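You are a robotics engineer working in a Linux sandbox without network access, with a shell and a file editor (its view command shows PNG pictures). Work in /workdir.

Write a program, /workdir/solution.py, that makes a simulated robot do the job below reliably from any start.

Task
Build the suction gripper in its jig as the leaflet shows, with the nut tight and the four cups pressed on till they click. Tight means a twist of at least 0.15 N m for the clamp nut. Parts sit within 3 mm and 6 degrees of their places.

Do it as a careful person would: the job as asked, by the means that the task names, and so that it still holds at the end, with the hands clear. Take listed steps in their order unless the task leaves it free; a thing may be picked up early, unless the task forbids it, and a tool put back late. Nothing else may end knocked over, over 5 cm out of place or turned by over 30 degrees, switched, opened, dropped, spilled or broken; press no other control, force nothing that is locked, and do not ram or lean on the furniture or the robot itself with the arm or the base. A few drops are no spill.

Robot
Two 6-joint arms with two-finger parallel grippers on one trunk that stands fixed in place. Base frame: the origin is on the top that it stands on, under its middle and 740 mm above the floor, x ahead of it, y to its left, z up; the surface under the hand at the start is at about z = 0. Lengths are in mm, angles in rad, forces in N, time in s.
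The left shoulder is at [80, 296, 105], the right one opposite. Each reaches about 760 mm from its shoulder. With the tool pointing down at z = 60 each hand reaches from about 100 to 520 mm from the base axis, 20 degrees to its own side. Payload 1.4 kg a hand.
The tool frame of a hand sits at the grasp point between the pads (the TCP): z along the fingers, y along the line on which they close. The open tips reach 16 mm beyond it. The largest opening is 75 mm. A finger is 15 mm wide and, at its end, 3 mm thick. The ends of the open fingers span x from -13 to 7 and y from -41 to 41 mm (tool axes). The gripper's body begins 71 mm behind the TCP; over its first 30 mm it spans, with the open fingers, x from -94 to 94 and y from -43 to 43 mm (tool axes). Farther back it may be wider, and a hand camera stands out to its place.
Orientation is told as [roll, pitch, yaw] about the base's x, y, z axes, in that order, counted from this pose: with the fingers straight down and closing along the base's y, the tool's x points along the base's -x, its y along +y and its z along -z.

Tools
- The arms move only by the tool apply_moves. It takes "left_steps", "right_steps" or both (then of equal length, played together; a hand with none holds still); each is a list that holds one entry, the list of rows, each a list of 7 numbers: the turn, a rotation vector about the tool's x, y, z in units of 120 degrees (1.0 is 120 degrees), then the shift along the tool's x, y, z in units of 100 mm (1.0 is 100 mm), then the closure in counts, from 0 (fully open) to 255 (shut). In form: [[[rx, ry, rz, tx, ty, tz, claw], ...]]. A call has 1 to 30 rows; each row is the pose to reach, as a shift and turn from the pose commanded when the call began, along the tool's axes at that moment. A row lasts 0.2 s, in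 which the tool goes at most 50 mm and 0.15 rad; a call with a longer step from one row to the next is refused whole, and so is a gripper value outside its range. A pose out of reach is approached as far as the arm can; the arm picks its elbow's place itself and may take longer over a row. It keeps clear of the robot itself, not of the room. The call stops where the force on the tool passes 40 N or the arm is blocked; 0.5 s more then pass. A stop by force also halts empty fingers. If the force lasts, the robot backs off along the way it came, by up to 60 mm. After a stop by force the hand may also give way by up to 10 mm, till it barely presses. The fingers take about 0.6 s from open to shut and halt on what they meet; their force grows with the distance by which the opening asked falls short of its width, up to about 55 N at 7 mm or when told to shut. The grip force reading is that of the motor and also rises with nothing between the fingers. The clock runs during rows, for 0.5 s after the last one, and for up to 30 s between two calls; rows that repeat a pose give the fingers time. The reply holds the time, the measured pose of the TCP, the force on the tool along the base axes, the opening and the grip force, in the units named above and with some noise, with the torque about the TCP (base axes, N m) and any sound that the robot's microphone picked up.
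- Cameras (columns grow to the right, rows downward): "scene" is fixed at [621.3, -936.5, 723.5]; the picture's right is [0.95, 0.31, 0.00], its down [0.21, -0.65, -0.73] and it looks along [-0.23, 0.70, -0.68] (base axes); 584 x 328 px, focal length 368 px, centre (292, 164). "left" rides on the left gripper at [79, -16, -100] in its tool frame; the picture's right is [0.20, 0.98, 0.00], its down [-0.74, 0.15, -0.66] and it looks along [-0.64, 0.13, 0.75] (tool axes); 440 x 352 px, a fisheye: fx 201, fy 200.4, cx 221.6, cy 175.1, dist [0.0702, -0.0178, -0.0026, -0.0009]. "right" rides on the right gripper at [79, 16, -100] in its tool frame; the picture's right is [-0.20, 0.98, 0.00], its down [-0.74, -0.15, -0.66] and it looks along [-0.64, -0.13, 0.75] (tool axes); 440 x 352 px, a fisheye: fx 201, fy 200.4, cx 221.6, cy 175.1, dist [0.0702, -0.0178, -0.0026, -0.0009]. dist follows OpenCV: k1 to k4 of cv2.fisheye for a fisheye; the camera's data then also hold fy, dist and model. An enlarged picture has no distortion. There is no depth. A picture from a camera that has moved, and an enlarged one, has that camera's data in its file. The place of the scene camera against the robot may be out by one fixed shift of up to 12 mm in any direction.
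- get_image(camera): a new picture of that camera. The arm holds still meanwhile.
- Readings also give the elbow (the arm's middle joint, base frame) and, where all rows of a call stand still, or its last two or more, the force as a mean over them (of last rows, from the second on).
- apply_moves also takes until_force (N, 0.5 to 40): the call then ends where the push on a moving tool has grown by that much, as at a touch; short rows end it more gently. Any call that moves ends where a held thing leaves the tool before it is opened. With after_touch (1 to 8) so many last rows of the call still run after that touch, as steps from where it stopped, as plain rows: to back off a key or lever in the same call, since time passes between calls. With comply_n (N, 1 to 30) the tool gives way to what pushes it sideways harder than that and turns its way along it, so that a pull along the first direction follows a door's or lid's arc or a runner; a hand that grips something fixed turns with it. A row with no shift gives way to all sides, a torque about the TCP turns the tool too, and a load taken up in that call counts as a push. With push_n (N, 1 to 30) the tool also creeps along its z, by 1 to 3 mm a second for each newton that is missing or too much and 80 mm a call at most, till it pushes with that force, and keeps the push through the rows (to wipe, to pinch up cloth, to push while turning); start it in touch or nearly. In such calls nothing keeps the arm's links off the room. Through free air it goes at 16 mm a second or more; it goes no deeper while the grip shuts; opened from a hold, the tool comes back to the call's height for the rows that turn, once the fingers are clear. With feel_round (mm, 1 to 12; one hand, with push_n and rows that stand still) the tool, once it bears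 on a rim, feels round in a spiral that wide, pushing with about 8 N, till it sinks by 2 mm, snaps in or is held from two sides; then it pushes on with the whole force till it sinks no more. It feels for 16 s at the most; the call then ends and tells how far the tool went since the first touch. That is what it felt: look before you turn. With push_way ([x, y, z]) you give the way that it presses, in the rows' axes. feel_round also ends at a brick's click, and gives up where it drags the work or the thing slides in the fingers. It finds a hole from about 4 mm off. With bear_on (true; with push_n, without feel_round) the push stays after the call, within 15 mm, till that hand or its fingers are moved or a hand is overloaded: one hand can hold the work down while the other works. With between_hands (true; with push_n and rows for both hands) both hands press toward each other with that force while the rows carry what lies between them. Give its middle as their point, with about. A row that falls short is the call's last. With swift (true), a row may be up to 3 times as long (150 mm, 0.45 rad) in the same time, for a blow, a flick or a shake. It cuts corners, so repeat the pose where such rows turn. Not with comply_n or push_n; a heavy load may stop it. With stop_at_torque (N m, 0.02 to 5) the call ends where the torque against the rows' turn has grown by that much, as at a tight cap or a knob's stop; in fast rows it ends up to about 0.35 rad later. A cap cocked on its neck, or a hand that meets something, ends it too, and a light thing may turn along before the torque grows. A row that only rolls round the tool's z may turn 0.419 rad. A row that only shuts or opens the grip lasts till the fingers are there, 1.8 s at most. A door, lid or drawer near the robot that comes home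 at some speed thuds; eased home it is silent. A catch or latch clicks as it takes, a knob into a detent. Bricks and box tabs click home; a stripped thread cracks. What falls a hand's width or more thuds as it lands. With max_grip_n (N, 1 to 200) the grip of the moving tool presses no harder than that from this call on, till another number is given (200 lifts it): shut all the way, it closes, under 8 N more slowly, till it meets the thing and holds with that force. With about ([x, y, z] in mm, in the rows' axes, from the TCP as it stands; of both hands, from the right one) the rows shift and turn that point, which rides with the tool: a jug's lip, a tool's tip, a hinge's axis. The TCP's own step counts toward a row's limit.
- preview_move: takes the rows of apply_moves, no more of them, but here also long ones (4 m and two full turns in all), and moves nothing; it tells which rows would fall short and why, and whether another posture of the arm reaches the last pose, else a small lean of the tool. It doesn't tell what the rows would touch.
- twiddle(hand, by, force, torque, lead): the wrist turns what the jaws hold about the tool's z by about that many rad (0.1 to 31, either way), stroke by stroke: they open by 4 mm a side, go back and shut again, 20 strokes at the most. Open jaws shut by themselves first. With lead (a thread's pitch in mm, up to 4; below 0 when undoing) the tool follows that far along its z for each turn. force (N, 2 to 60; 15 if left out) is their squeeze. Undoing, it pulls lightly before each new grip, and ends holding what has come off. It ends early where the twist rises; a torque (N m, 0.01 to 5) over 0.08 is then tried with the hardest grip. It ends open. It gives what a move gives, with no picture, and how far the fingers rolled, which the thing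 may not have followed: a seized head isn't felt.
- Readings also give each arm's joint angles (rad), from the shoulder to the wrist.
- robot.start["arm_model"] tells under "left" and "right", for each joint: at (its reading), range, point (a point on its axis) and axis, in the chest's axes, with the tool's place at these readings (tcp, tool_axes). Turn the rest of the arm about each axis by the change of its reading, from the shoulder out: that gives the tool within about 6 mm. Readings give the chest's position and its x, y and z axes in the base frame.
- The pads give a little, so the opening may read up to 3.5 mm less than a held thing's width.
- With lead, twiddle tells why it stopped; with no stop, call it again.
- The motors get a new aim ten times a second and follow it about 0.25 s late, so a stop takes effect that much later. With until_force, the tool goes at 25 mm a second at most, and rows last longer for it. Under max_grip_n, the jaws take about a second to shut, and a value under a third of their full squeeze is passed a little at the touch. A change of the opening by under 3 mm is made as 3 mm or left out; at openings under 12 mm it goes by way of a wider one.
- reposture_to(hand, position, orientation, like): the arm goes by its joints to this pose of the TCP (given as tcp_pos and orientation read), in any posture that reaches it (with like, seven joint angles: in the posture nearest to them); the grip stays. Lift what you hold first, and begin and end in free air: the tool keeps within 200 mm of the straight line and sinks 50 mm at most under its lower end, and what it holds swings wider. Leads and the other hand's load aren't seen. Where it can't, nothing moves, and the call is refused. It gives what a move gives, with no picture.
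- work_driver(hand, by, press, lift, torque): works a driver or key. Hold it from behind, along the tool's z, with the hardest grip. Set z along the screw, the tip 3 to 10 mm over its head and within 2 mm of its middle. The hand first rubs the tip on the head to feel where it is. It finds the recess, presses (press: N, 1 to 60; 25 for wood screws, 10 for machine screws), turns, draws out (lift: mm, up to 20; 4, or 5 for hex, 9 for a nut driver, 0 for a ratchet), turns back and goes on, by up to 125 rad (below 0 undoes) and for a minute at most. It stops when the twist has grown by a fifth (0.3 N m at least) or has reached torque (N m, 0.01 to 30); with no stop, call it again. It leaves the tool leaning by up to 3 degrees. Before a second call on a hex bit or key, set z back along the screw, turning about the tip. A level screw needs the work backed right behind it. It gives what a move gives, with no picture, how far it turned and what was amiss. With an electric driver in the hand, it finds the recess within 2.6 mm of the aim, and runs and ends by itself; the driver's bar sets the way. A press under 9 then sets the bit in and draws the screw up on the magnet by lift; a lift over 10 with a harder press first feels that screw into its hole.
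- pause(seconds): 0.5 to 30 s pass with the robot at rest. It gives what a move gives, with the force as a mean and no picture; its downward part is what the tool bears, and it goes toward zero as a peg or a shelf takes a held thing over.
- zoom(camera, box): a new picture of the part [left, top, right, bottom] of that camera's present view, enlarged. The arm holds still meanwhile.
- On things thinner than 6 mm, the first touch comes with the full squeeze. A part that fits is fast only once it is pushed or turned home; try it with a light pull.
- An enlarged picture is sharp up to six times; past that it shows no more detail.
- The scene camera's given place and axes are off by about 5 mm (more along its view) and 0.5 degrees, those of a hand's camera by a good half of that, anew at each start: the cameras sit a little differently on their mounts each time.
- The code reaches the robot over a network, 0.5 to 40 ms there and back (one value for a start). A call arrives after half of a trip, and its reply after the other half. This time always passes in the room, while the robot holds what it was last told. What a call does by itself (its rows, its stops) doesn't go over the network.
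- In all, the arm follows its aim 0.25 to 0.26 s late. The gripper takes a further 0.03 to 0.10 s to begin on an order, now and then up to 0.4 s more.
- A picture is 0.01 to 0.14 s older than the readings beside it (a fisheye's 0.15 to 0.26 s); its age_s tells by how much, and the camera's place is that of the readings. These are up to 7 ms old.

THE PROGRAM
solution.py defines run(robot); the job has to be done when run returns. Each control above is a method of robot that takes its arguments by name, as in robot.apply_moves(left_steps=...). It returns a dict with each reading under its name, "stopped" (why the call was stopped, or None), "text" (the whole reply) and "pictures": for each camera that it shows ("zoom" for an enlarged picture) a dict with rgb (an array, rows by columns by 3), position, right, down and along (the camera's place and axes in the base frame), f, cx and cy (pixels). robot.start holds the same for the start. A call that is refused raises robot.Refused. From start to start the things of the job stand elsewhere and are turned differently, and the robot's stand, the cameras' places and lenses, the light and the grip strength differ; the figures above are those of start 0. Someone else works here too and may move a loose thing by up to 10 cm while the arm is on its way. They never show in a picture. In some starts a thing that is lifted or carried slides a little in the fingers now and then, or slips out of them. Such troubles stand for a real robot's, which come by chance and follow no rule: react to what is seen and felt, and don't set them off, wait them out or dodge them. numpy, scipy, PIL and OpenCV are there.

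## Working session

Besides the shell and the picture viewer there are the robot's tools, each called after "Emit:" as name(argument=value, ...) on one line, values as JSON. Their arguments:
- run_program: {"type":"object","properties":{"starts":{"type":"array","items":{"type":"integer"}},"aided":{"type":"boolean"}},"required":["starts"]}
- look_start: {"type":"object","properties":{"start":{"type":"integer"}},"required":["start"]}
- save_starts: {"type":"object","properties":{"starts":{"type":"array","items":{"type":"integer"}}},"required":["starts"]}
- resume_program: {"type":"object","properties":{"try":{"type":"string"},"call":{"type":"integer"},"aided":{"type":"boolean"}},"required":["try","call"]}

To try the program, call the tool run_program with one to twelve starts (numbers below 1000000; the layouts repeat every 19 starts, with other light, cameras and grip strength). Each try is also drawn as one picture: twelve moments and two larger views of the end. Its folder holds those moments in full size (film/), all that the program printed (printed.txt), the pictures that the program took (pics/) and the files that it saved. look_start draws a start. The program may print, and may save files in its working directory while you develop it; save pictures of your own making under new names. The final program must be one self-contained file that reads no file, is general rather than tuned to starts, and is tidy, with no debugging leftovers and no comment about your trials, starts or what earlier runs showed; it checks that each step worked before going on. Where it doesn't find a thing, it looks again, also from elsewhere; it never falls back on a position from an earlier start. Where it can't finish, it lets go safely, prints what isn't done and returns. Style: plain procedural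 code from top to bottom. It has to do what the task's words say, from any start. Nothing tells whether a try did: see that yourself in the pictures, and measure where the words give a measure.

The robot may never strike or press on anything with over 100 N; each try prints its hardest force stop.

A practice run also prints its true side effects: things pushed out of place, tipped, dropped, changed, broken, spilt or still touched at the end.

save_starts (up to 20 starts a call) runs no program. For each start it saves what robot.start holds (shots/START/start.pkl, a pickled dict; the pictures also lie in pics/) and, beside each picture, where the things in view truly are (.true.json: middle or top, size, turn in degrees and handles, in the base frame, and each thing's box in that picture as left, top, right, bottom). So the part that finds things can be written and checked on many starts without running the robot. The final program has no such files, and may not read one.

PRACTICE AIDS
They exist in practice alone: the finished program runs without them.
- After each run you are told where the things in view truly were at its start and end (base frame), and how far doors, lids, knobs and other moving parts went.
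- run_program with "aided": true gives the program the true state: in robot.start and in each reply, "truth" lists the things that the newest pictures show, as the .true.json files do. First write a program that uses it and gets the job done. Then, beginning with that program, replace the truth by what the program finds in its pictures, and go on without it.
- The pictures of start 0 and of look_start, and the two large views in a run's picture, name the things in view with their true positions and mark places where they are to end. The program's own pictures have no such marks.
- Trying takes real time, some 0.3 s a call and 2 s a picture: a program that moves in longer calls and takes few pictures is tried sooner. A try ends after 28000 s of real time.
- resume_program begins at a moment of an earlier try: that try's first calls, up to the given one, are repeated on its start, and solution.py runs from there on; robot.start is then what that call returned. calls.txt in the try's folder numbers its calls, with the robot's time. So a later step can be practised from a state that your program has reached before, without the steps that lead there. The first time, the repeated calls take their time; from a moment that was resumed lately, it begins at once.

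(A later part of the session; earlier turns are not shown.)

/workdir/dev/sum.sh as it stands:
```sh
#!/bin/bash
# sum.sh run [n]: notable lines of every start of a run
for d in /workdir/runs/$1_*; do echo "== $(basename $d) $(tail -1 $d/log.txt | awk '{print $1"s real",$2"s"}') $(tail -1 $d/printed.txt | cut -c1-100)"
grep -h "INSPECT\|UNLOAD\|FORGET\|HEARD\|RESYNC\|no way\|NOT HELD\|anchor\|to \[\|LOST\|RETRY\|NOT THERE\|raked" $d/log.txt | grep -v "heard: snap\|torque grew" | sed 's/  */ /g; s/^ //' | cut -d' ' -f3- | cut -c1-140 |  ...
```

Emit:
run_program(starts=[263,226,227,228,229,230,231,232,235,236,237,240])

```text
start 263: the program did not end by itself; ended at 13 s after 15 calls; force stops 0; side effects: none; picture: runs/046_start263/film.png
truly, at the start (base frame, mm): square hub middle [160.0, -92.0, 35.0], turned 56.0 degrees; long arm middle [318.0, 100.0, 8.0], turned -39.0 degrees; short arm middle [714.0, -575.0, 11.0], turned 138.0 degrees; vacuum ejector middle [400.0, -359.0, 11.0], turned -129.0 degrees; cup stem middle [514.0, -100.0, 36.0], turned 19.0 degrees; coil spring middle [266.0, -65.0, 12.0], turned 166.0 degrees; cup stem middle [500.0, -56.0, 36.0], turned -22.0 degrees; cup stem middle [370.0, 168.0, 36.0], turned 53.0 degrees; coil spring middle [265.0, 259.0, 12.0], turned -168.0 degrees; cup stem middle [79.0, -71.0, 36.0], turned -69.0 degrees; coil spring middle [275.0, 47.0, 12.0], turned -134.0 degrees; clamp nut middle [589.0, -190.0, 9.0], turned -72.0 degrees; suction cup middle [646.0, -237.0, 16.0], turned 173.0 degrees; suction cup middle [610.0, -357.0, 16.0], turned 122.0 degrees; suction cup middle [430.0, -457.0, 16.0], turned -89.0 degrees; suction cup middle [549.0, -420.0, 16.0], turned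 8.0 degrees
truly, at the end (base frame, mm): square hub middle [160.0, -92.0, 35.0], turned 56.0 degrees; long arm middle [318.0, 100.0, 8.0], turned -39.0 degrees; short arm middle [714.0, -575.0, 11.0], turned 138.0 degrees; vacuum ejector middle [400.0, -359.0, 11.0], turned -129.0 degrees; cup stem middle [514.0, -100.0, 36.0], turned 19.0 degrees; cup stem middle [500.0, -56.0, 36.0], turned -22.0 degrees; cup stem middle [370.0, 168.0, 36.0], turned 53.0 degrees; coil spring middle [265.0, 259.0, 12.0], turned -168.0 degrees; cup stem middle [79.0, -71.0, 36.0], turned -69.0 degrees; coil spring middle [275.0, 47.0, 12.0], turned -134.0 degrees; clamp nut middle [589.0, -190.0, 9.0], turned -72.0 degrees; suction cup middle [646.0, -237.0, 16.0], turned 173.0 degrees; suction cup middle [610.0, -357.0, 16.0], turned 122.0 degrees; suction cup middle [430.0, -457.0, 16.0], turned -89.0 degrees; suction cup middle [549.0, -420.0, 16.0], turned 8.0 degrees

start 226: the program ran to its end; ended at 1439 s after 748 calls; force stops 0; side effects: none; picture: runs/046_start226/film.png
truly, at the start (base frame, mm): square hub middle [201.0, -40.0, 35.0], turned 69.0 degrees; long arm middle [324.0, 6.0, 8.0], turned -40.0 degrees; short arm middle [345.0, -442.0, 11.0], turned -107.0 degrees; vacuum ejector middle [487.0, -413.0, 11.0], turned -152.0 degrees; cup stem middle [285.0, -63.0, 36.0], turned -65.0 degrees; coil spring middle [415.0, -3.0, 12.0], turned -96.0 degrees; cup stem middle [127.0, 84.0, 36.0], turned -66.0 degrees; coil spring middle [50.0, 91.0, 12.0], turned 84.0 degrees; cup stem middle [174.0, -241.0, 36.0], turned -29.0 degrees; coil spring middle [260.0, 153.0, 12.0], turned -96.0 degrees; cup stem middle [164.0, 62.0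, 36.0], turned 97.0 degrees; coil spring middle [59.0, 144.0, 12.0], turned 60.0 degrees; clamp nut middle [278.0, -323.0, 9.0], turned -50.0 degrees; suction cup middle [604.0, -389.0, 16.0], turned 147.0 degrees; suction cup middle [716.0, -501.0, 16.0], turned 44.0 degrees; suction cup middle [701.0, -382.0, 16.0], turned -10.0 degrees
truly, at the end (base frame, mm): square hub middle [364.0, -202.0, 45.0], turned 45.0 degrees; long arm middle [364.0, -202.0, 40.0], turned -45.0 degrees; short arm middle [364.0, -202.0, 43.0], turned -45.0 degrees; vacuum ejector middle [367.0, -205.0, 59.0], turned -45.0 degrees; cup stem middle [431.0, -269.0, 46.0], turned -109.0 degrees; coil spring middle [296.0, -135.0, 60.0], turned -33.0 degrees; cup stem middle [321.0, -244.0, 46.0], turned -142.0 degrees; coil spring middle [406.0, -160.0, 60.0], turned -18.0 degrees; coil spring middle [321.0, -244.0, 60.0], turned -174.0 degrees; coil spring middle [430.0, -269.0, 60.0], turned 3.0 degrees; clamp nut middle [364.0, -202.0, 79.0], turned 19.0 degrees; suction cup middle [406.0, -159.0, 88.0], turned 157.0 degrees; suction cup middle [321.0, -244.0, 88.0], turned 75.0 degrees; suction cup middle [297.0, -134.0, 88.0], turned 37.0 degrees; suction cup middle [431.0, -269.0, 88.0], turned 125.0 degrees
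The gripper is built.

start 227: the program ran to its end; ended at 1390 s after 736 calls; force stops 0; side effects: none; picture: runs/046_start227/film.png
truly, at the start (base frame, mm): square hub middle [216.0, 66.0, 35.0], turned 2.0 degrees; long arm middle [282.0, 237.0, 8.0], turned 137.0 degrees; short arm middle [502.0, -162.0, 11.0], turned 54.0 degrees; vacuum ejector middle [483.0, -343.0, 11.0], turned 57.0 degrees; cup stem middle [215.0, 178.0, 36.0], turned 35.0 degrees; coil spring middle [260.0, -37.0, 12.0], turned -24.0 degrees; cup stem middle [160.0, -216.0, 36.0], turned 19.0 degrees; coil spring middle [315.0, 18.0, 12.0], turned -64.0 degrees; cup stem middle [378.0, -18.0, 36.0], turned 94.0 degrees; coil spring middle [116.0, -135.0, 12.0], turned 111.0 degrees; cup stem middle [397.0, 125.0, 36.0], turned 8.0 degrees; coil spring middle [173.0, 169.0, 12.0], turned 63.0 degrees; clamp nut middle [616.0, -550.0, 9.0], turned -153.0 degrees; suction cup middle [318.0, -433.0, 16.0], turned -44.0 degrees; suction cup middle [519.0, -502.0, 16.0], turned -80.0 degrees; suction cup middle [746.0, -449.0, 16.0], turned 2.0 degrees
truly, at the end (base frame, mm): square hub middle [364.0, -202.0, 45.0], turned -46.0 degrees; long arm middle [364.0, -202.0, 40.0], turned -45.0 degrees; short arm middle [364.0, -202.0, 43.0], turned 135.0 degrees; vacuum ejector middle [367.0, -205.0, 59.0], turned -45.0 degrees; cup stem middle [297.0, -135.0, 46.0], turned -9.0 degrees; coil spring middle [321.0, -244.0, 60.0], turned -66.0 degrees; cup stem middle [407.0, -159.0, 46.0], turned 49.0 degrees; coil spring middle [431.0, -269.0, 60.0], turned -111.0 degrees; cup stem middle [431.0, -269.0, 46.0], turned 55.0 degrees; coil spring middle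 [406.0, -160.0, 60.0], turned 100.0 degrees; cup stem middle [321.0, -244.0, 46.0], turned -52.0 degrees; clamp nut middle [364.0, -202.0, 79.0], turned -124.0 degrees; suction cup middle [297.0, -135.0, 88.0], turned -13.0 degrees; suction cup middle [407.0, -159.0, 88.0], turned 1.0 degrees; suction cup middle [431.0, -269.0, 88.0], turned -51.0 degrees; suction cup middle [321.0, -244.0, 88.0], turned 17.0 degrees
The gripper is built.

start 228: the program ran to its end; ended at 1476 s after 784 calls; force stops 0; side effects: none; picture: runs/046_start228/film.png
truly, at the start (base frame, mm): square hub middle [162.0, -117.0, 35.0], turned -34.0 degrees; long arm middle [363.0, -3.0, 8.0], turned -36.0 degrees; short arm middle [590.0, -234.0, 11.0], turned 49.0 degrees; vacuum ejector middle [471.0, -349.0, 11.0], turned 50.0 degrees; cup stem middle [56.0, 81.0, 36.0], turned -105.0 degrees; coil spring middle [485.0, -137.0, 12.0], turned 60.0 degrees; cup stem middle [537.0, -258.0, 36.0], turned 105.0 degrees; coil spring middle [167.0, -193.0, 12.0], turned -180.0 degrees; cup stem middle [377.0, 142.0, 36.0], turned -15.0 degrees; coil spring middle [94.0, -60.0, 12.0], turned -48.0 degrees; cup stem middle [166.0, 111.0, 36.0], turned -2.0 degrees; coil spring middle [224.0, 133.0, 12.0], turned 84.0 degrees; clamp nut middle [606.0, -361.0, 9.0], turned 109.0 degrees; suction cup middle [680.0, -397.0, 16.0], turned -111.0 degrees; suction cup middle [493.0, -555.0, 16.0], turned 179.0 degrees; suction cup middle [705.0, -495.0, 16.0], turned -164.0 degrees
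truly, at the end (base frame, mm): square hub middle [364.0, -202.0, 45.0], turned -46.0 degrees; long arm middle [364.0, -202.0, 40.0], turned -45.0 degrees; short arm middle [364.0, -201.0, 43.0], turned 135.0 degrees; vacuum ejector middle [367.0, -205.0, 59.0], turned -45.0 degrees; cup stem middle [406.0, -159.0, 46.0], turned 180.0 degrees; coil spring middle [296.0, -134.0, 60.0], turned 93.0 degrees; cup stem middle [297.0, -134.0, 46.0], turned 135.0 degrees; coil spring middle [406.0, -159.0, 60.0], turned 131.0 degrees; cup stem middle [322.0, -244.0, 46.0], turned -45.0 degrees; coil spring middle [431.0, -269.0, 60.0], turned -122.0 degrees; cup stem middle [431.0, -269.0, 46.0], turned -79.0 degrees; coil spring middle [321.0, -244.0, 60.0], turned 37.0 degrees; clamp nut middle [364.0, -202.0, 79.0], turned 167.0 degrees; suction cup middle [297.0, -134.0, 88.0], turned -67.0 degrees; suction cup middle [431.0, -269.0, 88.0], turned -151.0 degrees; suction cup middle [322.0, -244.0, 88.0], turned -134.0 degrees
The gripper is built.

start 229: the program ran to its end; ended at 1336 s after 703 calls; force stops 0; side effects: none; picture: runs/046_start229/film.png
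truly, at the start (base frame, mm): square hub middle [433.0, 12.0, 35.0], turned -41.0 degrees; long arm middle [233.0, 181.0, 8.0], turned 146.0 degrees; short arm middle [542.0, -113.0, 11.0], turned 57.0 degrees; vacuum ejector middle [495.0, -273.0, 11.0], turned 164.0 degrees; cup stem middle [32.0, 177.0, 36.0], turned -116.0 degrees; coil spring middle [121.0, -147.0, 12.0], turned -56.0 degrees; cup stem middle [43.0, 82.0, 36.0], turned -29.0 degrees; coil spring middle [113.0, -42.0, 12.0], turned -71.0 degrees; cup stem middle [238.0, 70.0, 36.0], turned 1.0 degrees; coil spring middle [74.0, 43.0, 12.0], turned 64.0 degrees; cup stem middle [398.0, 115.0, 36.0], turned 178.0 degrees; coil spring middle [-21.0, 82.0, 12.0], turned -82.0 degrees; clamp nut middle [648.0, -466.0, 9.0], turned -66.0 degrees; suction cup middle [604.0, -246.0, 16.0], turned -30.0 degrees; suction cup middle [403.0, -358.0, 16.0], turned 66.0 degrees; suction cup middle [574.0, -420.0, 16.0], turned 55.0 degrees
truly, at the end (base frame, mm): square hub middle [329.0, -95.0, 45.0], turned -46.0 degrees; long arm middle [328.0, -96.0, 40.0], turned 135.0 degrees; short arm middle [328.0, -96.0, 43.0], turned 135.0 degrees; vacuum ejector middle [332.0, -99.0, 59.0], turned -45.0 degrees; coil spring middle [370.0, -53.0, 60.0], turned -88.0 degrees; cup stem middle [371.0, -53.0, 46.0], turned -89.0 degrees; coil spring middle [396.0, -163.0, 60.0], turned -132.0 degrees; cup stem middle [396.0, -163.0, 46.0], turned -29.0 degrees; cup stem middle [286.0, -138.0, 46.0], turned 163.0 degrees; coil spring middle [286.0, -138.0, 60.0], turned -84.0 degrees; clamp nut middle [329.0, -95.0, 79.0], turned 13.0 degrees; suction cup middle [286.0, -138.0, 88.0], turned 0.0 degrees;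 suction cup middle [371.0, -53.0, 88.0], turned 125.0 degrees; suction cup middle [261.0, -28.0, 88.0], turned 130.0 degrees; suction cup middle [396.0, -163.0, 88.0], turned -122.0 degrees
The gripper is built.

start 230: the program ran to its end; ended at 1276 s after 680 calls; force stops 0; side effects: none; picture: runs/046_start230/film.png
truly, at the start (base frame, mm): square hub middle [137.0, 34.0, 35.0], turned 156.0 degrees; long arm middle [360.0, -17.0, 8.0], turned 129.0 degrees; short arm middle [587.0, -213.0, 11.0], turned 38.0 degrees; vacuum ejector middle [548.0, -635.0, 11.0], turned -54.0 degrees; cup stem middle [234.0, -120.0, 36.0], turned -99.0 degrees; coil spring middle [186.0, 186.0, 12.0], turned -145.0 degrees; cup stem middle [188.0, -40.0, 36.0], turned -26.0 degrees; coil spring middle [248.0, 89.0, 12.0], turned -150.0 degrees; cup stem middle [95.0, -150.0, 36.0], turned -8.0 degrees; coil spring middle [236.0, -66.0, 12.0], turned 47.0 degrees; cup stem middle [180.0, -229.0, 36.0], turned 63.0 degrees; coil spring middle [76.0, 90.0, 12.0], turned -106.0 degrees; clamp nut middle [608.0, -439.0, 9.0], turned 77.0 degrees; suction cup middle [415.0, -458.0, 16.0], turned -145.0 degrees; suction cup middle [482.0, -150.0, 16.0], turned -51.0 degrees; suction cup middle [588.0, -307.0, 16.0], turned -113.0 degrees
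truly, at the end (base frame, mm): square hub middle [364.0, -202.0, 45.0], turned 134.0 degrees; long arm middle [364.0, -202.0, 40.0], turned -45.0 degrees; short arm middle [364.0, -202.0, 43.0], turned 135.0 degrees; vacuum ejector middle [367.0, -205.0, 59.0], turned -45.0 degrees; coil spring middle [322.0, -244.0, 60.0], turned 159.0 degrees; cup stem middle [322.0, -244.0, 46.0], turned -71.0 degrees; coil spring middle [297.0, -135.0, 60.0], turned 177.0 degrees; cup stem middle [431.0, -269.0, 46.0], turned -54.0 degrees; coil spring middle [431.0, -269.0, 60.0], turned 156.0 degrees; clamp nut middle [364.0, -202.0, 79.0], turned 157.0 degrees; suction cup middle [406.0, -159.0, 88.0], turned -101.0 degrees; suction cup middle [431.0, -269.0, 88.0], turned -111.0 degrees; suction cup middle [297.0, -134.0, 88.0], turned -98.0 degrees; suction cup middle [322.0, -244.0, 88.0], turned 42.0 degrees; assembly jig middle [364.0, -202.0, 12.0], turned -45.0 degrees
The gripper is built.

start 231: the program ran to its end; ended at 2003 s after 971 calls; force stops 0; side effects: none; picture: runs/046_start231/film.png
truly, at the start (base frame, mm): square hub middle [158.0, -102.0, 35.0], turned 21.0 degrees; long arm middle [467.0, -12.0, 8.0], turned -90.0 degrees; short arm middle [429.0, -361.0, 11.0], turned 98.0 degrees; vacuum ejector middle [202.0, -389.0, 11.0], turned 91.0 degrees; cup stem middle [442.0, -152.0, 36.0], turned -58.0 degrees; coil spring middle [514.0, 93.0, 12.0], turned -136.0 degrees; cup stem middle [302.0, -33.0, 36.0], turned 92.0 degrees; coil spring middle [266.0, 237.0, 12.0], turned 175.0 degrees; cup stem middle [282.0, 164.0, 36.0], turned 130.0 degrees; coil spring middle [358.0, 291.0, 12.0], turned -63.0 degrees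; cup stem middle [218.0, 142.0, 36.0], turned -159.0 degrees; coil spring middle [380.0, -24.0, 12.0], turned -49.0 degrees; clamp nut middle [357.0, -465.0, 9.0], turned -100.0 degrees; suction cup middle [372.0, -534.0, 16.0], turned 8.0 degrees; suction cup middle [114.0, -510.0, 16.0], turned 74.0 degrees; suction cup middle [273.0, -621.0, 16.0], turned -56.0 degrees
truly, at the end (base frame, mm): square hub middle [315.0, -200.0, 45.0], turned -1.0 degrees; long arm middle [315.0, -200.0, 40.0], turned -90.0 degrees; short arm middle [315.0, -200.0, 43.0], turned 90.0 degrees; vacuum ejector middle [315.0, -205.0, 59.0], turned -90.0 degrees; cup stem middle [315.0, -105.0, 46.0], turned -44.0 degrees; coil spring middle [254.0, -200.0, 60.0], turned 152.0 degrees; cup stem middle [375.0, -200.0, 46.0], turned 61.0 degrees; coil spring middle [314.0, -105.0, 60.0], turned 109.0 degrees; cup stem middle [255.0, -200.0, 46.0], turned 71.0 degrees; coil spring middle [314.0, -294.0, 60.0], turned 173.0 degrees; cup stem middle [315.0, -295.0, 46.0], turned 143.0 degrees; coil spring middle [375.0, -200.0, 60.0], turned -72.0 degrees; clamp nut middle [315.0, -200.0, 79.0], turned -21.0 degrees; suction cup middle [255.0, -200.0, 88.0], turned 52.0 degrees; suction cup middle [375.0, -200.0, 88.0], turned -167.0 degrees; suction cup middle [315.0, -295.0, 88.0], turned 5.0 degrees
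The gripper is built.

start 232: the program did not end by itself; ended at 11 s after 21 calls; force stops 0; side effects: none; picture: runs/046_start232/film.png
truly, at the start (base frame, mm): square hub middle [207.0, -14.0, 35.0], turned -18.0 degrees; long arm middle [367.0, 0.0, 8.0], turned -51.0 degrees; short arm middle [611.0, -218.0, 11.0], turned 56.0 degrees; vacuum ejector middle [553.0, -327.0, 11.0], turned 161.0 degrees; cup stem middle [387.0, 156.0, 36.0], turned 168.0 degrees; coil spring middle [286.0, -314.0, 12.0], turned -10.0 degrees; cup stem middle [256.0, -85.0, 36.0], turned -116.0 degrees; coil spring middle [409.0, 101.0, 12.0], turned 137.0 degrees; cup stem middle [218.0, -230.0, 36.0], turned 39.0 degrees; coil spring middle [219.0, 103.0, 12.0], turned 113.0 degrees; cup stem middle [312.0, 197.0, 36.0], turned 163.0 degrees; coil spring middle [256.0, 200.0, 12.0], turned 92.0 degrees; clamp nut middle [480.0, -132.0, 9.0], turned 106.0 degrees; suction cup middle [514.0, -420.0, 16.0], turned -167.0 degrees; suction cup middle [450.0, -497.0, 16.0], turned -125.0 degrees; suction cup middle [517.0, -611.0, 16.0], turned -155.0 degrees
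truly, at the end (base frame, mm): square hub middle [207.0, -14.0, 35.0], turned -18.0 degrees; long arm middle [367.0, 0.0, 8.0], turned -51.0 degrees; short arm middle [611.0, -218.0, 11.0], turned 56.0 degrees; vacuum ejector middle [553.0, -327.0, 11.0], turned 161.0 degrees; cup stem middle [387.0, 156.0, 36.0], turned 168.0 degrees; cup stem middle [256.0, -85.0, 36.0], turned -116.0 degrees; coil spring middle [409.0, 101.0, 12.0], turned 137.0 degrees; cup stem middle [218.0, -230.0, 36.0], turned 39.0 degrees; coil spring middle [219.0, 103.0, 12.0], turned 113.0 degrees; cup stem middle [312.0, 197.0, 36.0], turned 163.0 degrees; coil spring middle [256.0, 200.0, 12.0], turned 92.0 degrees; clamp nut middle [480.0, -132.0, 9.0], turned 106.0 degrees; suction cup middle [514.0, -420.0, 16.0], turned -167.0 degrees; suction cup middle [450.0, -497.0, 16.0], turned -125.0 degrees; suction cup middle [517.0, -611.0, 16.0], turned -155.0 degrees; suction cup middle [678.0, -424.0, 16.0], turned -172.0 degrees

start 235: the program ran to its end; ended at 683 s after 383 calls; force stops 0; side effects: none; picture: runs/046_start235/film.png
truly, at the start (base frame, mm): square hub middle [265.0, 3.0, 35.0], turned -138.0 degrees; long arm middle [347.0, 30.0, 8.0], turned -44.0 degrees; short arm middle [583.0, -200.0, 11.0], turned -114.0 degrees; vacuum ejector middle [470.0, -363.0, 11.0], turned -35.0 degrees; cup stem middle [183.0, -180.0, 36.0], turned -143.0 degrees; coil spring middle [199.0, 152.0, 12.0], turned -23.0 degrees; cup stem middle [351.0, 83.0, 36.0], turned -66.0 degrees; coil spring middle [137.0, 74.0, 12.0], turned -7.0 degrees; cup stem middle [213.0, 73.0, 36.0], turned 90.0 degrees; coil spring middle [72.0, 132.0, 12.0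], turned 66.0 degrees; cup stem middle [83.0, 20.0, 36.0], turned 157.0 degrees; clamp nut middle [501.0, -444.0, 9.0], turned 53.0 degrees; suction cup middle [415.0, -405.0, 16.0], turned 143.0 degrees; suction cup middle [610.0, -370.0, 16.0], turned 116.0 degrees; suction cup middle [461.0, -89.0, 16.0], turned -165.0 degrees; suction cup middle [553.0, -286.0, 16.0], turned -46.0 degrees
truly, at the end (base frame, mm): square hub middle [364.0, -202.0, 45.0], turned -135.0 degrees; long arm middle [363.0, -201.0, 40.0], turned 135.0 degrees; short arm middle [514.0, -200.0, 28.0], turned -81.0 degrees; vacuum ejector middle [470.0, -363.0, 11.0], turned -35.0 degrees; cup stem middle [406.0, -159.0, 46.0], turned -128.0 degrees; coil spring middle [199.0, 152.0, 12.0], turned -23.0 degrees; cup stem middle [321.0, -244.0, 46.0], turned -95.0 degrees; coil spring middle [137.0, 74.0, 12.0], turned -7.0 degrees; cup stem middle [297.0, -134.0, 46.0], turned 60.0 degrees; coil spring middle [72.0, 132.0, 12.0], turned 66.0 degrees; cup stem middle [431.0, -269.0, 46.0], turned 52.0 degrees; clamp nut middle [501.0, -444.0, 9.0], turned 53.0 degrees; suction cup middle [415.0, -405.0, 16.0], turned 143.0 degrees; suction cup middle [610.0, -370.0, 16.0], turned 116.0 degrees; suction cup middle [461.0, -89.0, 16.0], turned -165.0 degrees; suction cup middle [553.0, -286.0, 16.0], turned -46.0 degrees
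Not done: these parts are not in place: short arm, ejector, nut, spring, spring, spring, spring, cup, cup, cup, cup

start 236: the program ran to its end; ended at 1340 s after 701 calls; force stops 0; side effects: none; picture: runs/046_start236/film.png
truly, at the start (base frame, mm): square hub middle [112.0, 18.0, 35.0], turned -126.0 degrees; long arm middle [302.0, 68.0, 8.0], turned -25.0 degrees; short arm middle [602.0, -207.0, 11.0], turned -141.0 degrees; vacuum ejector middle [278.0, -434.0, 11.0], turned -86.0 degrees; cup stem middle [294.0, -43.0, 36.0], turned 82.0 degrees; coil spring middle [431.0, -57.0, 12.0], turned -155.0 degrees; cup stem middle [146.0, -114.0, 36.0], turned 66.0 degrees; coil spring middle [167.0, -18.0, 12.0], turned -104.0 degrees; cup stem middle [208.0, -234.0, 36.0], turned 162.0 degrees; coil spring middle [16.0, 72.0, 12.0], turned 46.0 degrees; cup stem middle [289.0, 234.0, 36.0], turned 176.0 degrees; coil spring middle [195.0, 34.0, 12.0], turned 9.0 degrees; suction cup middle [493.0, -81.0, 16.0], turned 101.0 degrees; suction cup middle [473.0, -477.0, 16.0], turned 140.0 degrees; suction cup middle [677.0, -548.0, 16.0], turned 23.0 degrees; suction cup middle [494.0, -320.0, 16.0], turned -13.0 degrees
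truly, at the end (base frame, mm): square hub middle [364.0, -202.0, 45.0], turned 134.0 degrees; long arm middle [364.0, -202.0, 40.0], turned -45.0 degrees; short arm middle [364.0, -201.0, 43.0], turned 135.0 degrees; vacuum ejector middle [367.0, -205.0, 59.0], turned -44.0 degrees; cup stem middle [297.0, -134.0, 46.0], turned 67.0 degrees; coil spring middle [321.0, -244.0, 60.0], turned 163.0 degrees; cup stem middle [431.0, -269.0, 46.0], turned 21.0 degrees; coil spring middle [406.0, -158.0, 60.0], turned -156.0 degrees; cup stem middle [406.0, -159.0, 46.0], turned -169.0 degrees; coil spring middle [296.0, -134.0, 60.0], turned 102.0 degrees; cup stem middle [322.0, -244.0, 46.0], turned 132.0 degrees; coil spring middle [431.0, -269.0, 60.0], turned -96.0 degrees; clamp nut middle [364.0, -202.0, 79.0], turned -131.0 degrees; suction cup middle [297.0, -134.0, 88.0], turned 116.0 degrees; suction cup middle [431.0, -269.0, 88.0], turned 170.0 degrees; suction cup middle [322.0, -244.0, 88.0], turned 49.0 degrees
The gripper is built.

start 237: the program ran to its end; ended at 1723 s after 861 calls; force stops 0; side effects: none; picture: runs/046_start237/film.png
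truly, at the start (base frame, mm): square hub middle [261.0, 166.0, 35.0], turned 133.0 degrees; long arm middle [405.0, 81.0, 8.0], turned -43.0 degrees; short arm middle [612.0, -200.0, 11.0], turned 119.0 degrees; vacuum ejector middle [481.0, -397.0, 11.0], turned 111.0 degrees; cup stem middle [42.0, 144.0, 36.0], turned -57.0 degrees; coil spring middle [275.0, -35.0, 12.0], turned -155.0 degrees; cup stem middle [294.0, 84.0, 36.0], turned 118.0 degrees; coil spring middle [212.0, 126.0, 12.0], turned -81.0 degrees; cup stem middle [362.0, 15.0, 36.0], turned -62.0 degrees; coil spring middle [205.0, 14.0, 12.0], turned 140.0 degrees; cup stem middle [-27.0, 189.0, 36.0], turned -139.0 degrees; coil spring middle [214.0, -93.0, 12.0], turned 15.0 degrees; clamp nut middle [494.0, -303.0, 9.0], turned -39.0 degrees; suction cup middle [478.0, -58.0, 16.0], turned 136.0 degrees; suction cup middle [418.0, -488.0, 16.0], turned -67.0 degrees; suction cup middle [690.0, -521.0, 16.0], turned 125.0 degrees
truly, at the end (base frame, mm): square hub middle [399.0, -166.0, 45.0], turned 44.0 degrees; long arm middle [399.0, -166.0, 40.0], turned -45.0 degrees; short arm middle [399.0, -166.0, 43.0], turned 135.0 degrees; vacuum ejector middle [403.0, -170.0, 59.0], turned -45.0 degrees; cup stem middle [466.0, -233.0, 46.0], turned -113.0 degrees; coil spring middle [466.0, -233.0, 60.0], turned 168.0 degrees; cup stem middle [442.0, -124.0, 46.0], turned 87.0 degrees; coil spring middle [357.0, -209.0, 60.0], turned -133.0 degrees; cup stem middle [357.0, -209.0, 46.0], turned -132.0 degrees; coil spring middle [441.0, -123.0, 60.0], turned -15.0 degrees; clamp nut middle [399.0, -166.0, 79.0], turned 21.0 degrees; suction cup middle [466.0, -233.0, 88.0], turned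 120.0 degrees; suction cup middle [442.0, -124.0, 88.0], turned -6.0 degrees; suction cup middle [357.0, -209.0, 88.0], turned 157.0 degrees; suction cup middle [332.0, -99.0, 88.0], turned -32.0 degrees
The gripper is built.

start 240: the program ran to its end; ended at 1378 s after 704 calls; force stops 0; side effects: none; picture: runs/046_start240/film.png
truly, at the start (base frame, mm): square hub middle [382.0, 89.0, 35.0], turned 33.0 degrees; long arm middle [231.0, 105.0, 8.0], turned -31.0 degrees; short arm middle [590.0, -122.0, 11.0], turned 23.0 degrees; vacuum ejector middle [536.0, -311.0, 11.0], turned 154.0 degrees; cup stem middle [417.0, -3.0, 36.0], turned -96.0 degrees; coil spring middle [267.0, 170.0, 12.0], turned -85.0 degrees; cup stem middle [276.0, 265.0, 36.0], turned 6.0 degrees; coil spring middle [138.0, -17.0, 12.0], turned -85.0 degrees; cup stem middle [103.0, 33.0, 36.0], turned 56.0 degrees; coil spring middle [327.0, 256.0, 12.0], turned -71.0 degrees; cup stem middle [198.0, -62.0, 36.0], turned -10.0 degrees; coil spring middle [25.0, 167.0, 12.0], turned 28.0 degrees; clamp nut middle [693.0, -428.0, 9.0], turned -153.0 degrees; suction cup middle [608.0, -358.0, 16.0], turned 128.0 degrees; suction cup middle [636.0, -293.0, 16.0], turned 69.0 degrees; suction cup middle [744.0, -307.0, 16.0], turned 30.0 degrees
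truly, at the end (base frame, mm): square hub middle [364.0, -131.0, 45.0], turned 44.0 degrees; long arm middle [364.0, -131.0, 40.0], turned 135.0 degrees; short arm middle [364.0, -131.0, 43.0], turned 135.0 degrees; vacuum ejector middle [367.0, -134.0, 59.0], turned -46.0 degrees; cup stem middle [297.0, -64.0, 46.0], turned -101.0 degrees; coil spring middle [296.0, -64.0, 60.0], turned -106.0 degrees; cup stem middle [322.0, -173.0, 46.0], turned -43.0 degrees; coil spring middle [321.0, -174.0, 60.0], turned 130.0 degrees; clamp nut middle [364.0, -131.0, 79.0], turned -107.0 degrees; suction cup middle [431.0, -198.0, 88.0], turned 157.0 degrees; suction cup middle [297.0, -64.0, 88.0], turned 114.0 degrees; suction cup middle [751.0, -304.0, 15.0], turned 19.0 degrees; suction cup middle [406.0, -88.0, 88.0], turned 114.0 degrees
Not done: these parts are not in place: cup
```

```bash
cd /workdir; tail -12 runs/046_start263/printed.txt | cut -c1-200; tail -4 runs/046_start232/printed.txt | cut -c1-200; bash dev/sum.sh 046 10
```

```text
== 046_start226 1584s real 1434s The gripper is built.
#115 RETRY hub
#623 plan cup [ 724.55 -377.86] right cost 5.2 tilt 45 to [ 450.89 -536.6 ]
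#679 plan cup [ 737.13 -496.9 ] right cost 6.2 tilt 52 to [ 469.03 -531.67]
#687 plan cup [ 736.28 -495.97] right cost 7.7 tilt 52 to [173.68 140.55]
== 046_start227 1521s real 1387s The gripper is built.
#164 RETRY stem
#232 plan long arm [286.6 235.36] left cost 7.4 tilt 12 to [171.11 3.93]
#332 plan nut [ 620.75 -555.66] right cost 6.9 tilt 45 to [ 460.31 -389.6 ]
#340 plan nut [ 621.36 -553.85] right cost 8.6 tilt 45 to [217.18 88.61]
#496 FORGET spring [260.54 -40.25 -0.11]
#551 plan spring [323.7 -33.77] left cost 4.7 tilt 28 to [ 168.5 -104.54] FALLEN 90 -> 11
#686 plan cup [ 746.59 -453.75] right cost 9.7 tilt 58 to [321.22 86.96]
== 046_start228 1539s real 1471s The gripper is built.
#46 HEARD left hand out of reach, approached as far as the arm can: row 5 (row 5: the arm can't take that pose from this posture; short by 6
#46 RESYNC None [-1243.37 -483.3 -268.73 -455.45 -602. 832.66]
#343 plan nut [ 600.36 -363.41] right cost 5.9 tilt 35 to [177.41 58.23]
#666 plan cup [ 677.47 -398.17] right cost 5.3 tilt 52 to [ 477.88 -430.13]
#726 plan cup [ 699.65 -498.92] right cost 8.1 tilt 56 to [369.09 -4.03]
== 046_start229 1439s real 1331s The gripper is built.
#183 plan stem [ 44.48 166.97] left cost 5.9 tilt 12 to [148.81 71.12]
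#337 plan nut [ 656.11 -478.27] right cost 6.5 tilt 45 to [ 497.6 -293.66]
#534 no way right [0.93 0.43 1.38 1.29 0.01 0.1 ] [1.71 0.6 1.07 1.42 0.02 0.82]
#545 no way right [1.68 0.46 1.47 1.16 0.02 1.58] [0.63 0.18 1.59 1.34 0.02 0.04]
#545 UNLOAD spring 14.3
== 046_start230 1446s real 1272s The gripper is built.
#311 plan nut [ 614.3 -432.34] right cost 6.1 tilt 35 to [ 491.27 -416.82]
== 046_start231 2105s real 1998s The gripper is built.
#318 RETRY long arm
#606 RETRY spring
#660 UNLOAD spring 14.7
#696 plan spring [368.08 296.38] left cost 5.4 tilt 12 to [218.73 74.55]
#750 plan spring [535.83 95.89] left cost 5.6 tilt 24 to [275.64 -19.69]
#802 plan cup [ 184.67 -310.55] right cost 7.7 tilt 36 to [ 308.24 -470.14]
== 046_start232 40s real 11s 
== 046_start235 715s real 675s Not done: these parts are not in place: short arm, ejector, nut, spring, spring, spring, spring, cup
#251 HEARD stopped in row 6 (right hand): the held thing left the tool; the commanded pose is now the measured one
#252 UNLOAD short arm 0.0
#253 FORGET short arm [ 444.99 -202.81 178.71]
#259 FORGET short arm [ 528.27 -196.09 0. ]
#267 FORGET short arm [ 508.79 -195.33 0. ]
#272 FORGET short arm [ 521.52 -198.24 0.01]
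#283 FORGET short arm [ 513.86 -195.94 0.17]
#338 FORGET short arm [ 513.96 -200.17 0.06]
#343 FORGET short arm [ 520.03 -194.26 0.24]
#348 FORGET short arm [ 522.27 -198.46 0.09]
== 046_start236 1481s real 1337s The gripper is built.
#240 plan short arm [ 595.13 -205.05] right cost 8.6 tilt 12 to [ 393.87 -402.87]
#484 plan spring [ 6.79 73.09] right cost 10.7 tilt 12 to [ 304.18 -402.36]
#484 no way right [ 1.71 0.59 1.14 1.42 -0. -0.26] [ 1.52 0.58 1.16 1.38 -0.16 0.58]
#484 plan spring [ 6.79 73.09] right cost 10.1 tilt 12 to [133.43 45.16]
#484 no way right [ 1.71 0.59 1.14 1.42 -0. -0.26] [ 1.53 0.72 0.92 1.47 -0.16 0.6 ]
#484 plan spring [ 6.79 73.09] left cost 12.8 tilt 48 to [357.93 -25.71]
#493 HEARD left hand out of reach, approached as far as the arm can: row 2 (row 2: the arm would meet the robot's body; short by 7.0 mm and 
#493 RESYNC None [ 1.45 -14.59 -32.98 60.27 -6.68 -1.98]
#647 plan cup [ 669.44 -545.75] right cost 5.8 tilt 52 to [271.32 85.92]
== 046_start237 1899s real 1718s The gripper is built.
#64 anchor [ 32.63 -17.03 0. 0. 0. 34.51] [ 382.47 -166.12 0. ]
#216 HEARD stopped in row 4 (right hand): the held thing left the tool; the commanded pose is now the measured one
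#217 UNLOAD stem 0.0
#218 FORGET stem [408.22 -96.45 175.87]
#308 plan stem [356.13 -2.3 ] right cost 4.4 tilt 34 to [104.88 152.41] FALLEN 96 -> 0
#360 RESYNC None [ -0.35 -23.66 -26.26 -98.29 -11.53 -2.62]
#575 RETRY spring
#800 plan cup [ 674.47 -522. ] right cost 5.3 tilt 52 to [185. 138.89]
== 046_start240 1485s real 1358s Not done: these parts are not in place: cup
#237 plan short arm [ 585.79 -133.1 ] left cost 11.1 tilt 48 to [ 256.28 -268.42]
#321 plan nut [ 687.96 -438.43] right cost 7.2 tilt 45 to [206.95 53.68]
#472 HEARD right hand out of reach, approached as far as the arm can: row 2 (row 2: the arm would meet the robot's body; short by 9.0 mm and
#472 RESYNC None [ 3.05 -16.8 -10.13 26.79 -2.81 -0.3 ]
#476 HEARD right hand out of reach, approached as far as the arm can: row 1 (row 1: the arm would meet the robot's body; short by 6.0 mm and
#476 RESYNC None [-0.97 -7.05 0.65 -0.91 -0.52 -0.78]
#478 HEARD right hand out of reach, approached as far as the arm can: row 1 (row 1: the arm would meet the robot's body; short by 9.0 mm and
#478 RESYNC None [ 0.82 -14.61 0.72 -0.76 -0.35 -0.98]
#480 HEARD right hand out of reach, approached as far as the arm can: row 1 (row 1: the arm would meet the robot's body; short by 8.0 mm and
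#480 RESYNC None [ 0.84 -21.66 0.17 -0.05 -0.06 -0.02]
== 046_start263 43s real 12s 
```

```bash
cd /workdir && for s in 263 232; do ls runs/046_start$s | head -30 | tr '\n' ' '; echo; cat runs/046_start$s/log.txt | cut -c1-200; cat runs/046_start$s/printed.txt; tail -5 runs/046_start$s/calls.txt; done; for s in 041_start198 041_start206; do tail -3 runs/$s/printed.txt | cut -c1-200; done
```

```text
calls.txt data.pkl film film.png log.txt meta_0005.pkl meta_0006.pkl meta_0007.pkl meta_0008.pkl meta_0009.pkl meta_0010.pkl meta_0011.pkl meta_0012.pkl meta_0013.pkl meta_0014.pkl meta_0015.pkl pics printed.txt solution.py 
   2    2 #2 add mast [0. 0. 0.] -0.0
  28   12 #15 jig scene [(np.float64(0.9968454258675079), np.float32(0.6801944)), (np.float64(0.25625), np.float32(0.35297966)), (np.float64(0.0915032679738562), np.float32(0.2557663))]
  28   12 #15 add jig [ 404.99 -175.65    0.  ] 134.63182576494685
  31   12 #15 leaflet 0.7241234183311462
  31   12 #15 add leaflet [688.15  48.35   0.  ] -47.66000541557645
  31   12 #15 add wall [688.15  48.35   0.  ] -47.66000541557645
  34   12 #15 stock scene stem [(1.0, 0.71, 520, -108, 0), (0.96, 0.85, 376, 162, 0), (0.95, 0.87, 84, -74, 0), (0.75, 0.69, 507, -64, 0), (0.55, 0.74, 378, 146, 0), (0.51, 0.75, 88, -84, 0), (0.34, 0
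  35   12 #15 add stem [ 519.65 -108.36    0.  ] 1.9920555769987407e-05
  35   12 #15 add stem [376.36 162.02   0.  ] -1.437517866088379e-05
  35   12 #15 add stem [ 84.18 -74.23   0.  ] -4.836001478044606e-06
  35   12 #15 add stem [506.61 -63.99   0.  ] 3.534863193242651e-05
  37   12 #15 stock scene long arm [(0.95, 0.72, 324, 94, 0)]
  37   12 #15 add long arm [324.37  94.07   0.  ] 140.53267714912664
  39   12 #15 stock scene short arm [(0.8, 0.84, 717, -584, 0)]
  39   12 #15 add short arm [ 717.47 -584.16    0.  ] 137.16529775050068
  40   12 #15 stock scene nut [(1.0, 0.9, 594, -198, 0)]
  40   12 #15 add nut [ 594.23 -198.33    0.  ] 2.162225106981743e-07
  43   12 #15 stock scene cup [(1.0, 0.9, 434, -466, 0), (1.0, 0.89, 553, -430, 0), (1.0, 0.92, 614, -367, 0), (0.99, 0.92, 650, -248, 0)]
  43   12 #15 add cup [ 433.94 -466.42    0.  ] 2.0133887378087464e-06
  43   12 #15 add cup [ 553.09 -430.3     0.  ] 1.8237168348339816e-07
  43   12 #15 add cup [ 613.7  -366.83    0.  ] 7.178865163774734e-08
  43   12 #15 add cup [ 650.47 -247.72    0.  ] 1.7822759924540554e-07
11 12.5 s zoom
12 12.6 s zoom
13 12.6 s zoom
14 12.7 s zoom
15 12.7 s zoom
calls.txt data.pkl film film.png log.txt meta_0005.pkl meta_0006.pkl meta_0007.pkl meta_0008.pkl meta_0009.pkl meta_0010.pkl meta_0011.pkl meta_0012.pkl meta_0013.pkl meta_0014.pkl meta_0015.pkl meta_0016.pkl meta_0017.pkl meta_0018.pkl meta_0019.pkl meta_0020.pkl meta_0021.pkl pics printed.txt solution.py 
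   2    2 #2 add mast [0. 0. 0.] -0.0
  23   11 #21 jig scene [(np.float64(1.0), np.float32(0.70760393)), (np.float64(0.20440251572327045), np.float32(0.26662827))]
  23   11 #21 add jig [ 356.87 -206.94    0.  ] 134.9796259632049
  32   11 #21 leaflet 0.6692746877670288
  32   11 #21 add leaflet [654.85   0.35   0.  ] -46.16628962705676
  32   11 #21 add wall [654.85   0.35   0.  ] -46.16628962705676
  33   11 #21 stock scene stem [(0.89, 0.84, 381, 150, 0), (0.88, 0.83, 305, 192, 0), (0.86, 0.76, 249, -91, 0), (0.71, 0.81, 211, -235, 0)]
  33   11 #21 add stem [380.71 150.4    0.  ] 7.39191148122488e-05
  33   11 #21 add stem [305.01 192.16   0.  ] 6.715325857961249e-05
  33   11 #21 add stem [248.92 -90.91   0.  ] 6.395717638432877e-05
  33   11 #21 add stem [ 211.23 -235.43    0.  ] 4.5525279512667767e-07
  35   11 #21 stock scene long arm [(0.96, 0.62, 361, -5, 0)]
  35   11 #21 add long arm [360.78  -5.14   0.  ] 128.53460625526748
  36   11 #21 stock scene short arm [(0.99, 0.78, 605, -223, 0)]
  37   11 #21 add short arm [ 604.5  -222.99    0.  ] 56.434968910677064
  37   11 #21 stock scene nut [(0.78, 0.9, 473, -137, 0)]
  37   11 #21 add nut [ 473.3  -137.34    0.  ] -1.0194838943283574e-06
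  40   11 #21 stock scene cup [(1.0, 0.91, 509, -616, 0), (1.0, 0.92, 443, -503, 0), (1.0, 0.9, 671, -429, 0), (1.0, 0.89, 507, -425, 0)]
  40   11 #21 add cup [ 509.22 -616.23    0.  ] -3.8377439077784967e-07
  40   11 #21 add cup [ 443.14 -502.73    0.  ] -1.3387149903996447e-06
  40   11 #21 add cup [ 670.72 -429.16    0.  ] -3.212745462711788e-07
  40   11 #21 add cup [ 506.61 -424.73    0.  ] -6.603650716313954e-07
17 11.3 s zoom
18 11.3 s zoom
19 11.4 s zoom
20 11.4 s zoom
21 11.4 s zoom
The gripper is built.
Not done: these parts are not in place: cup
```

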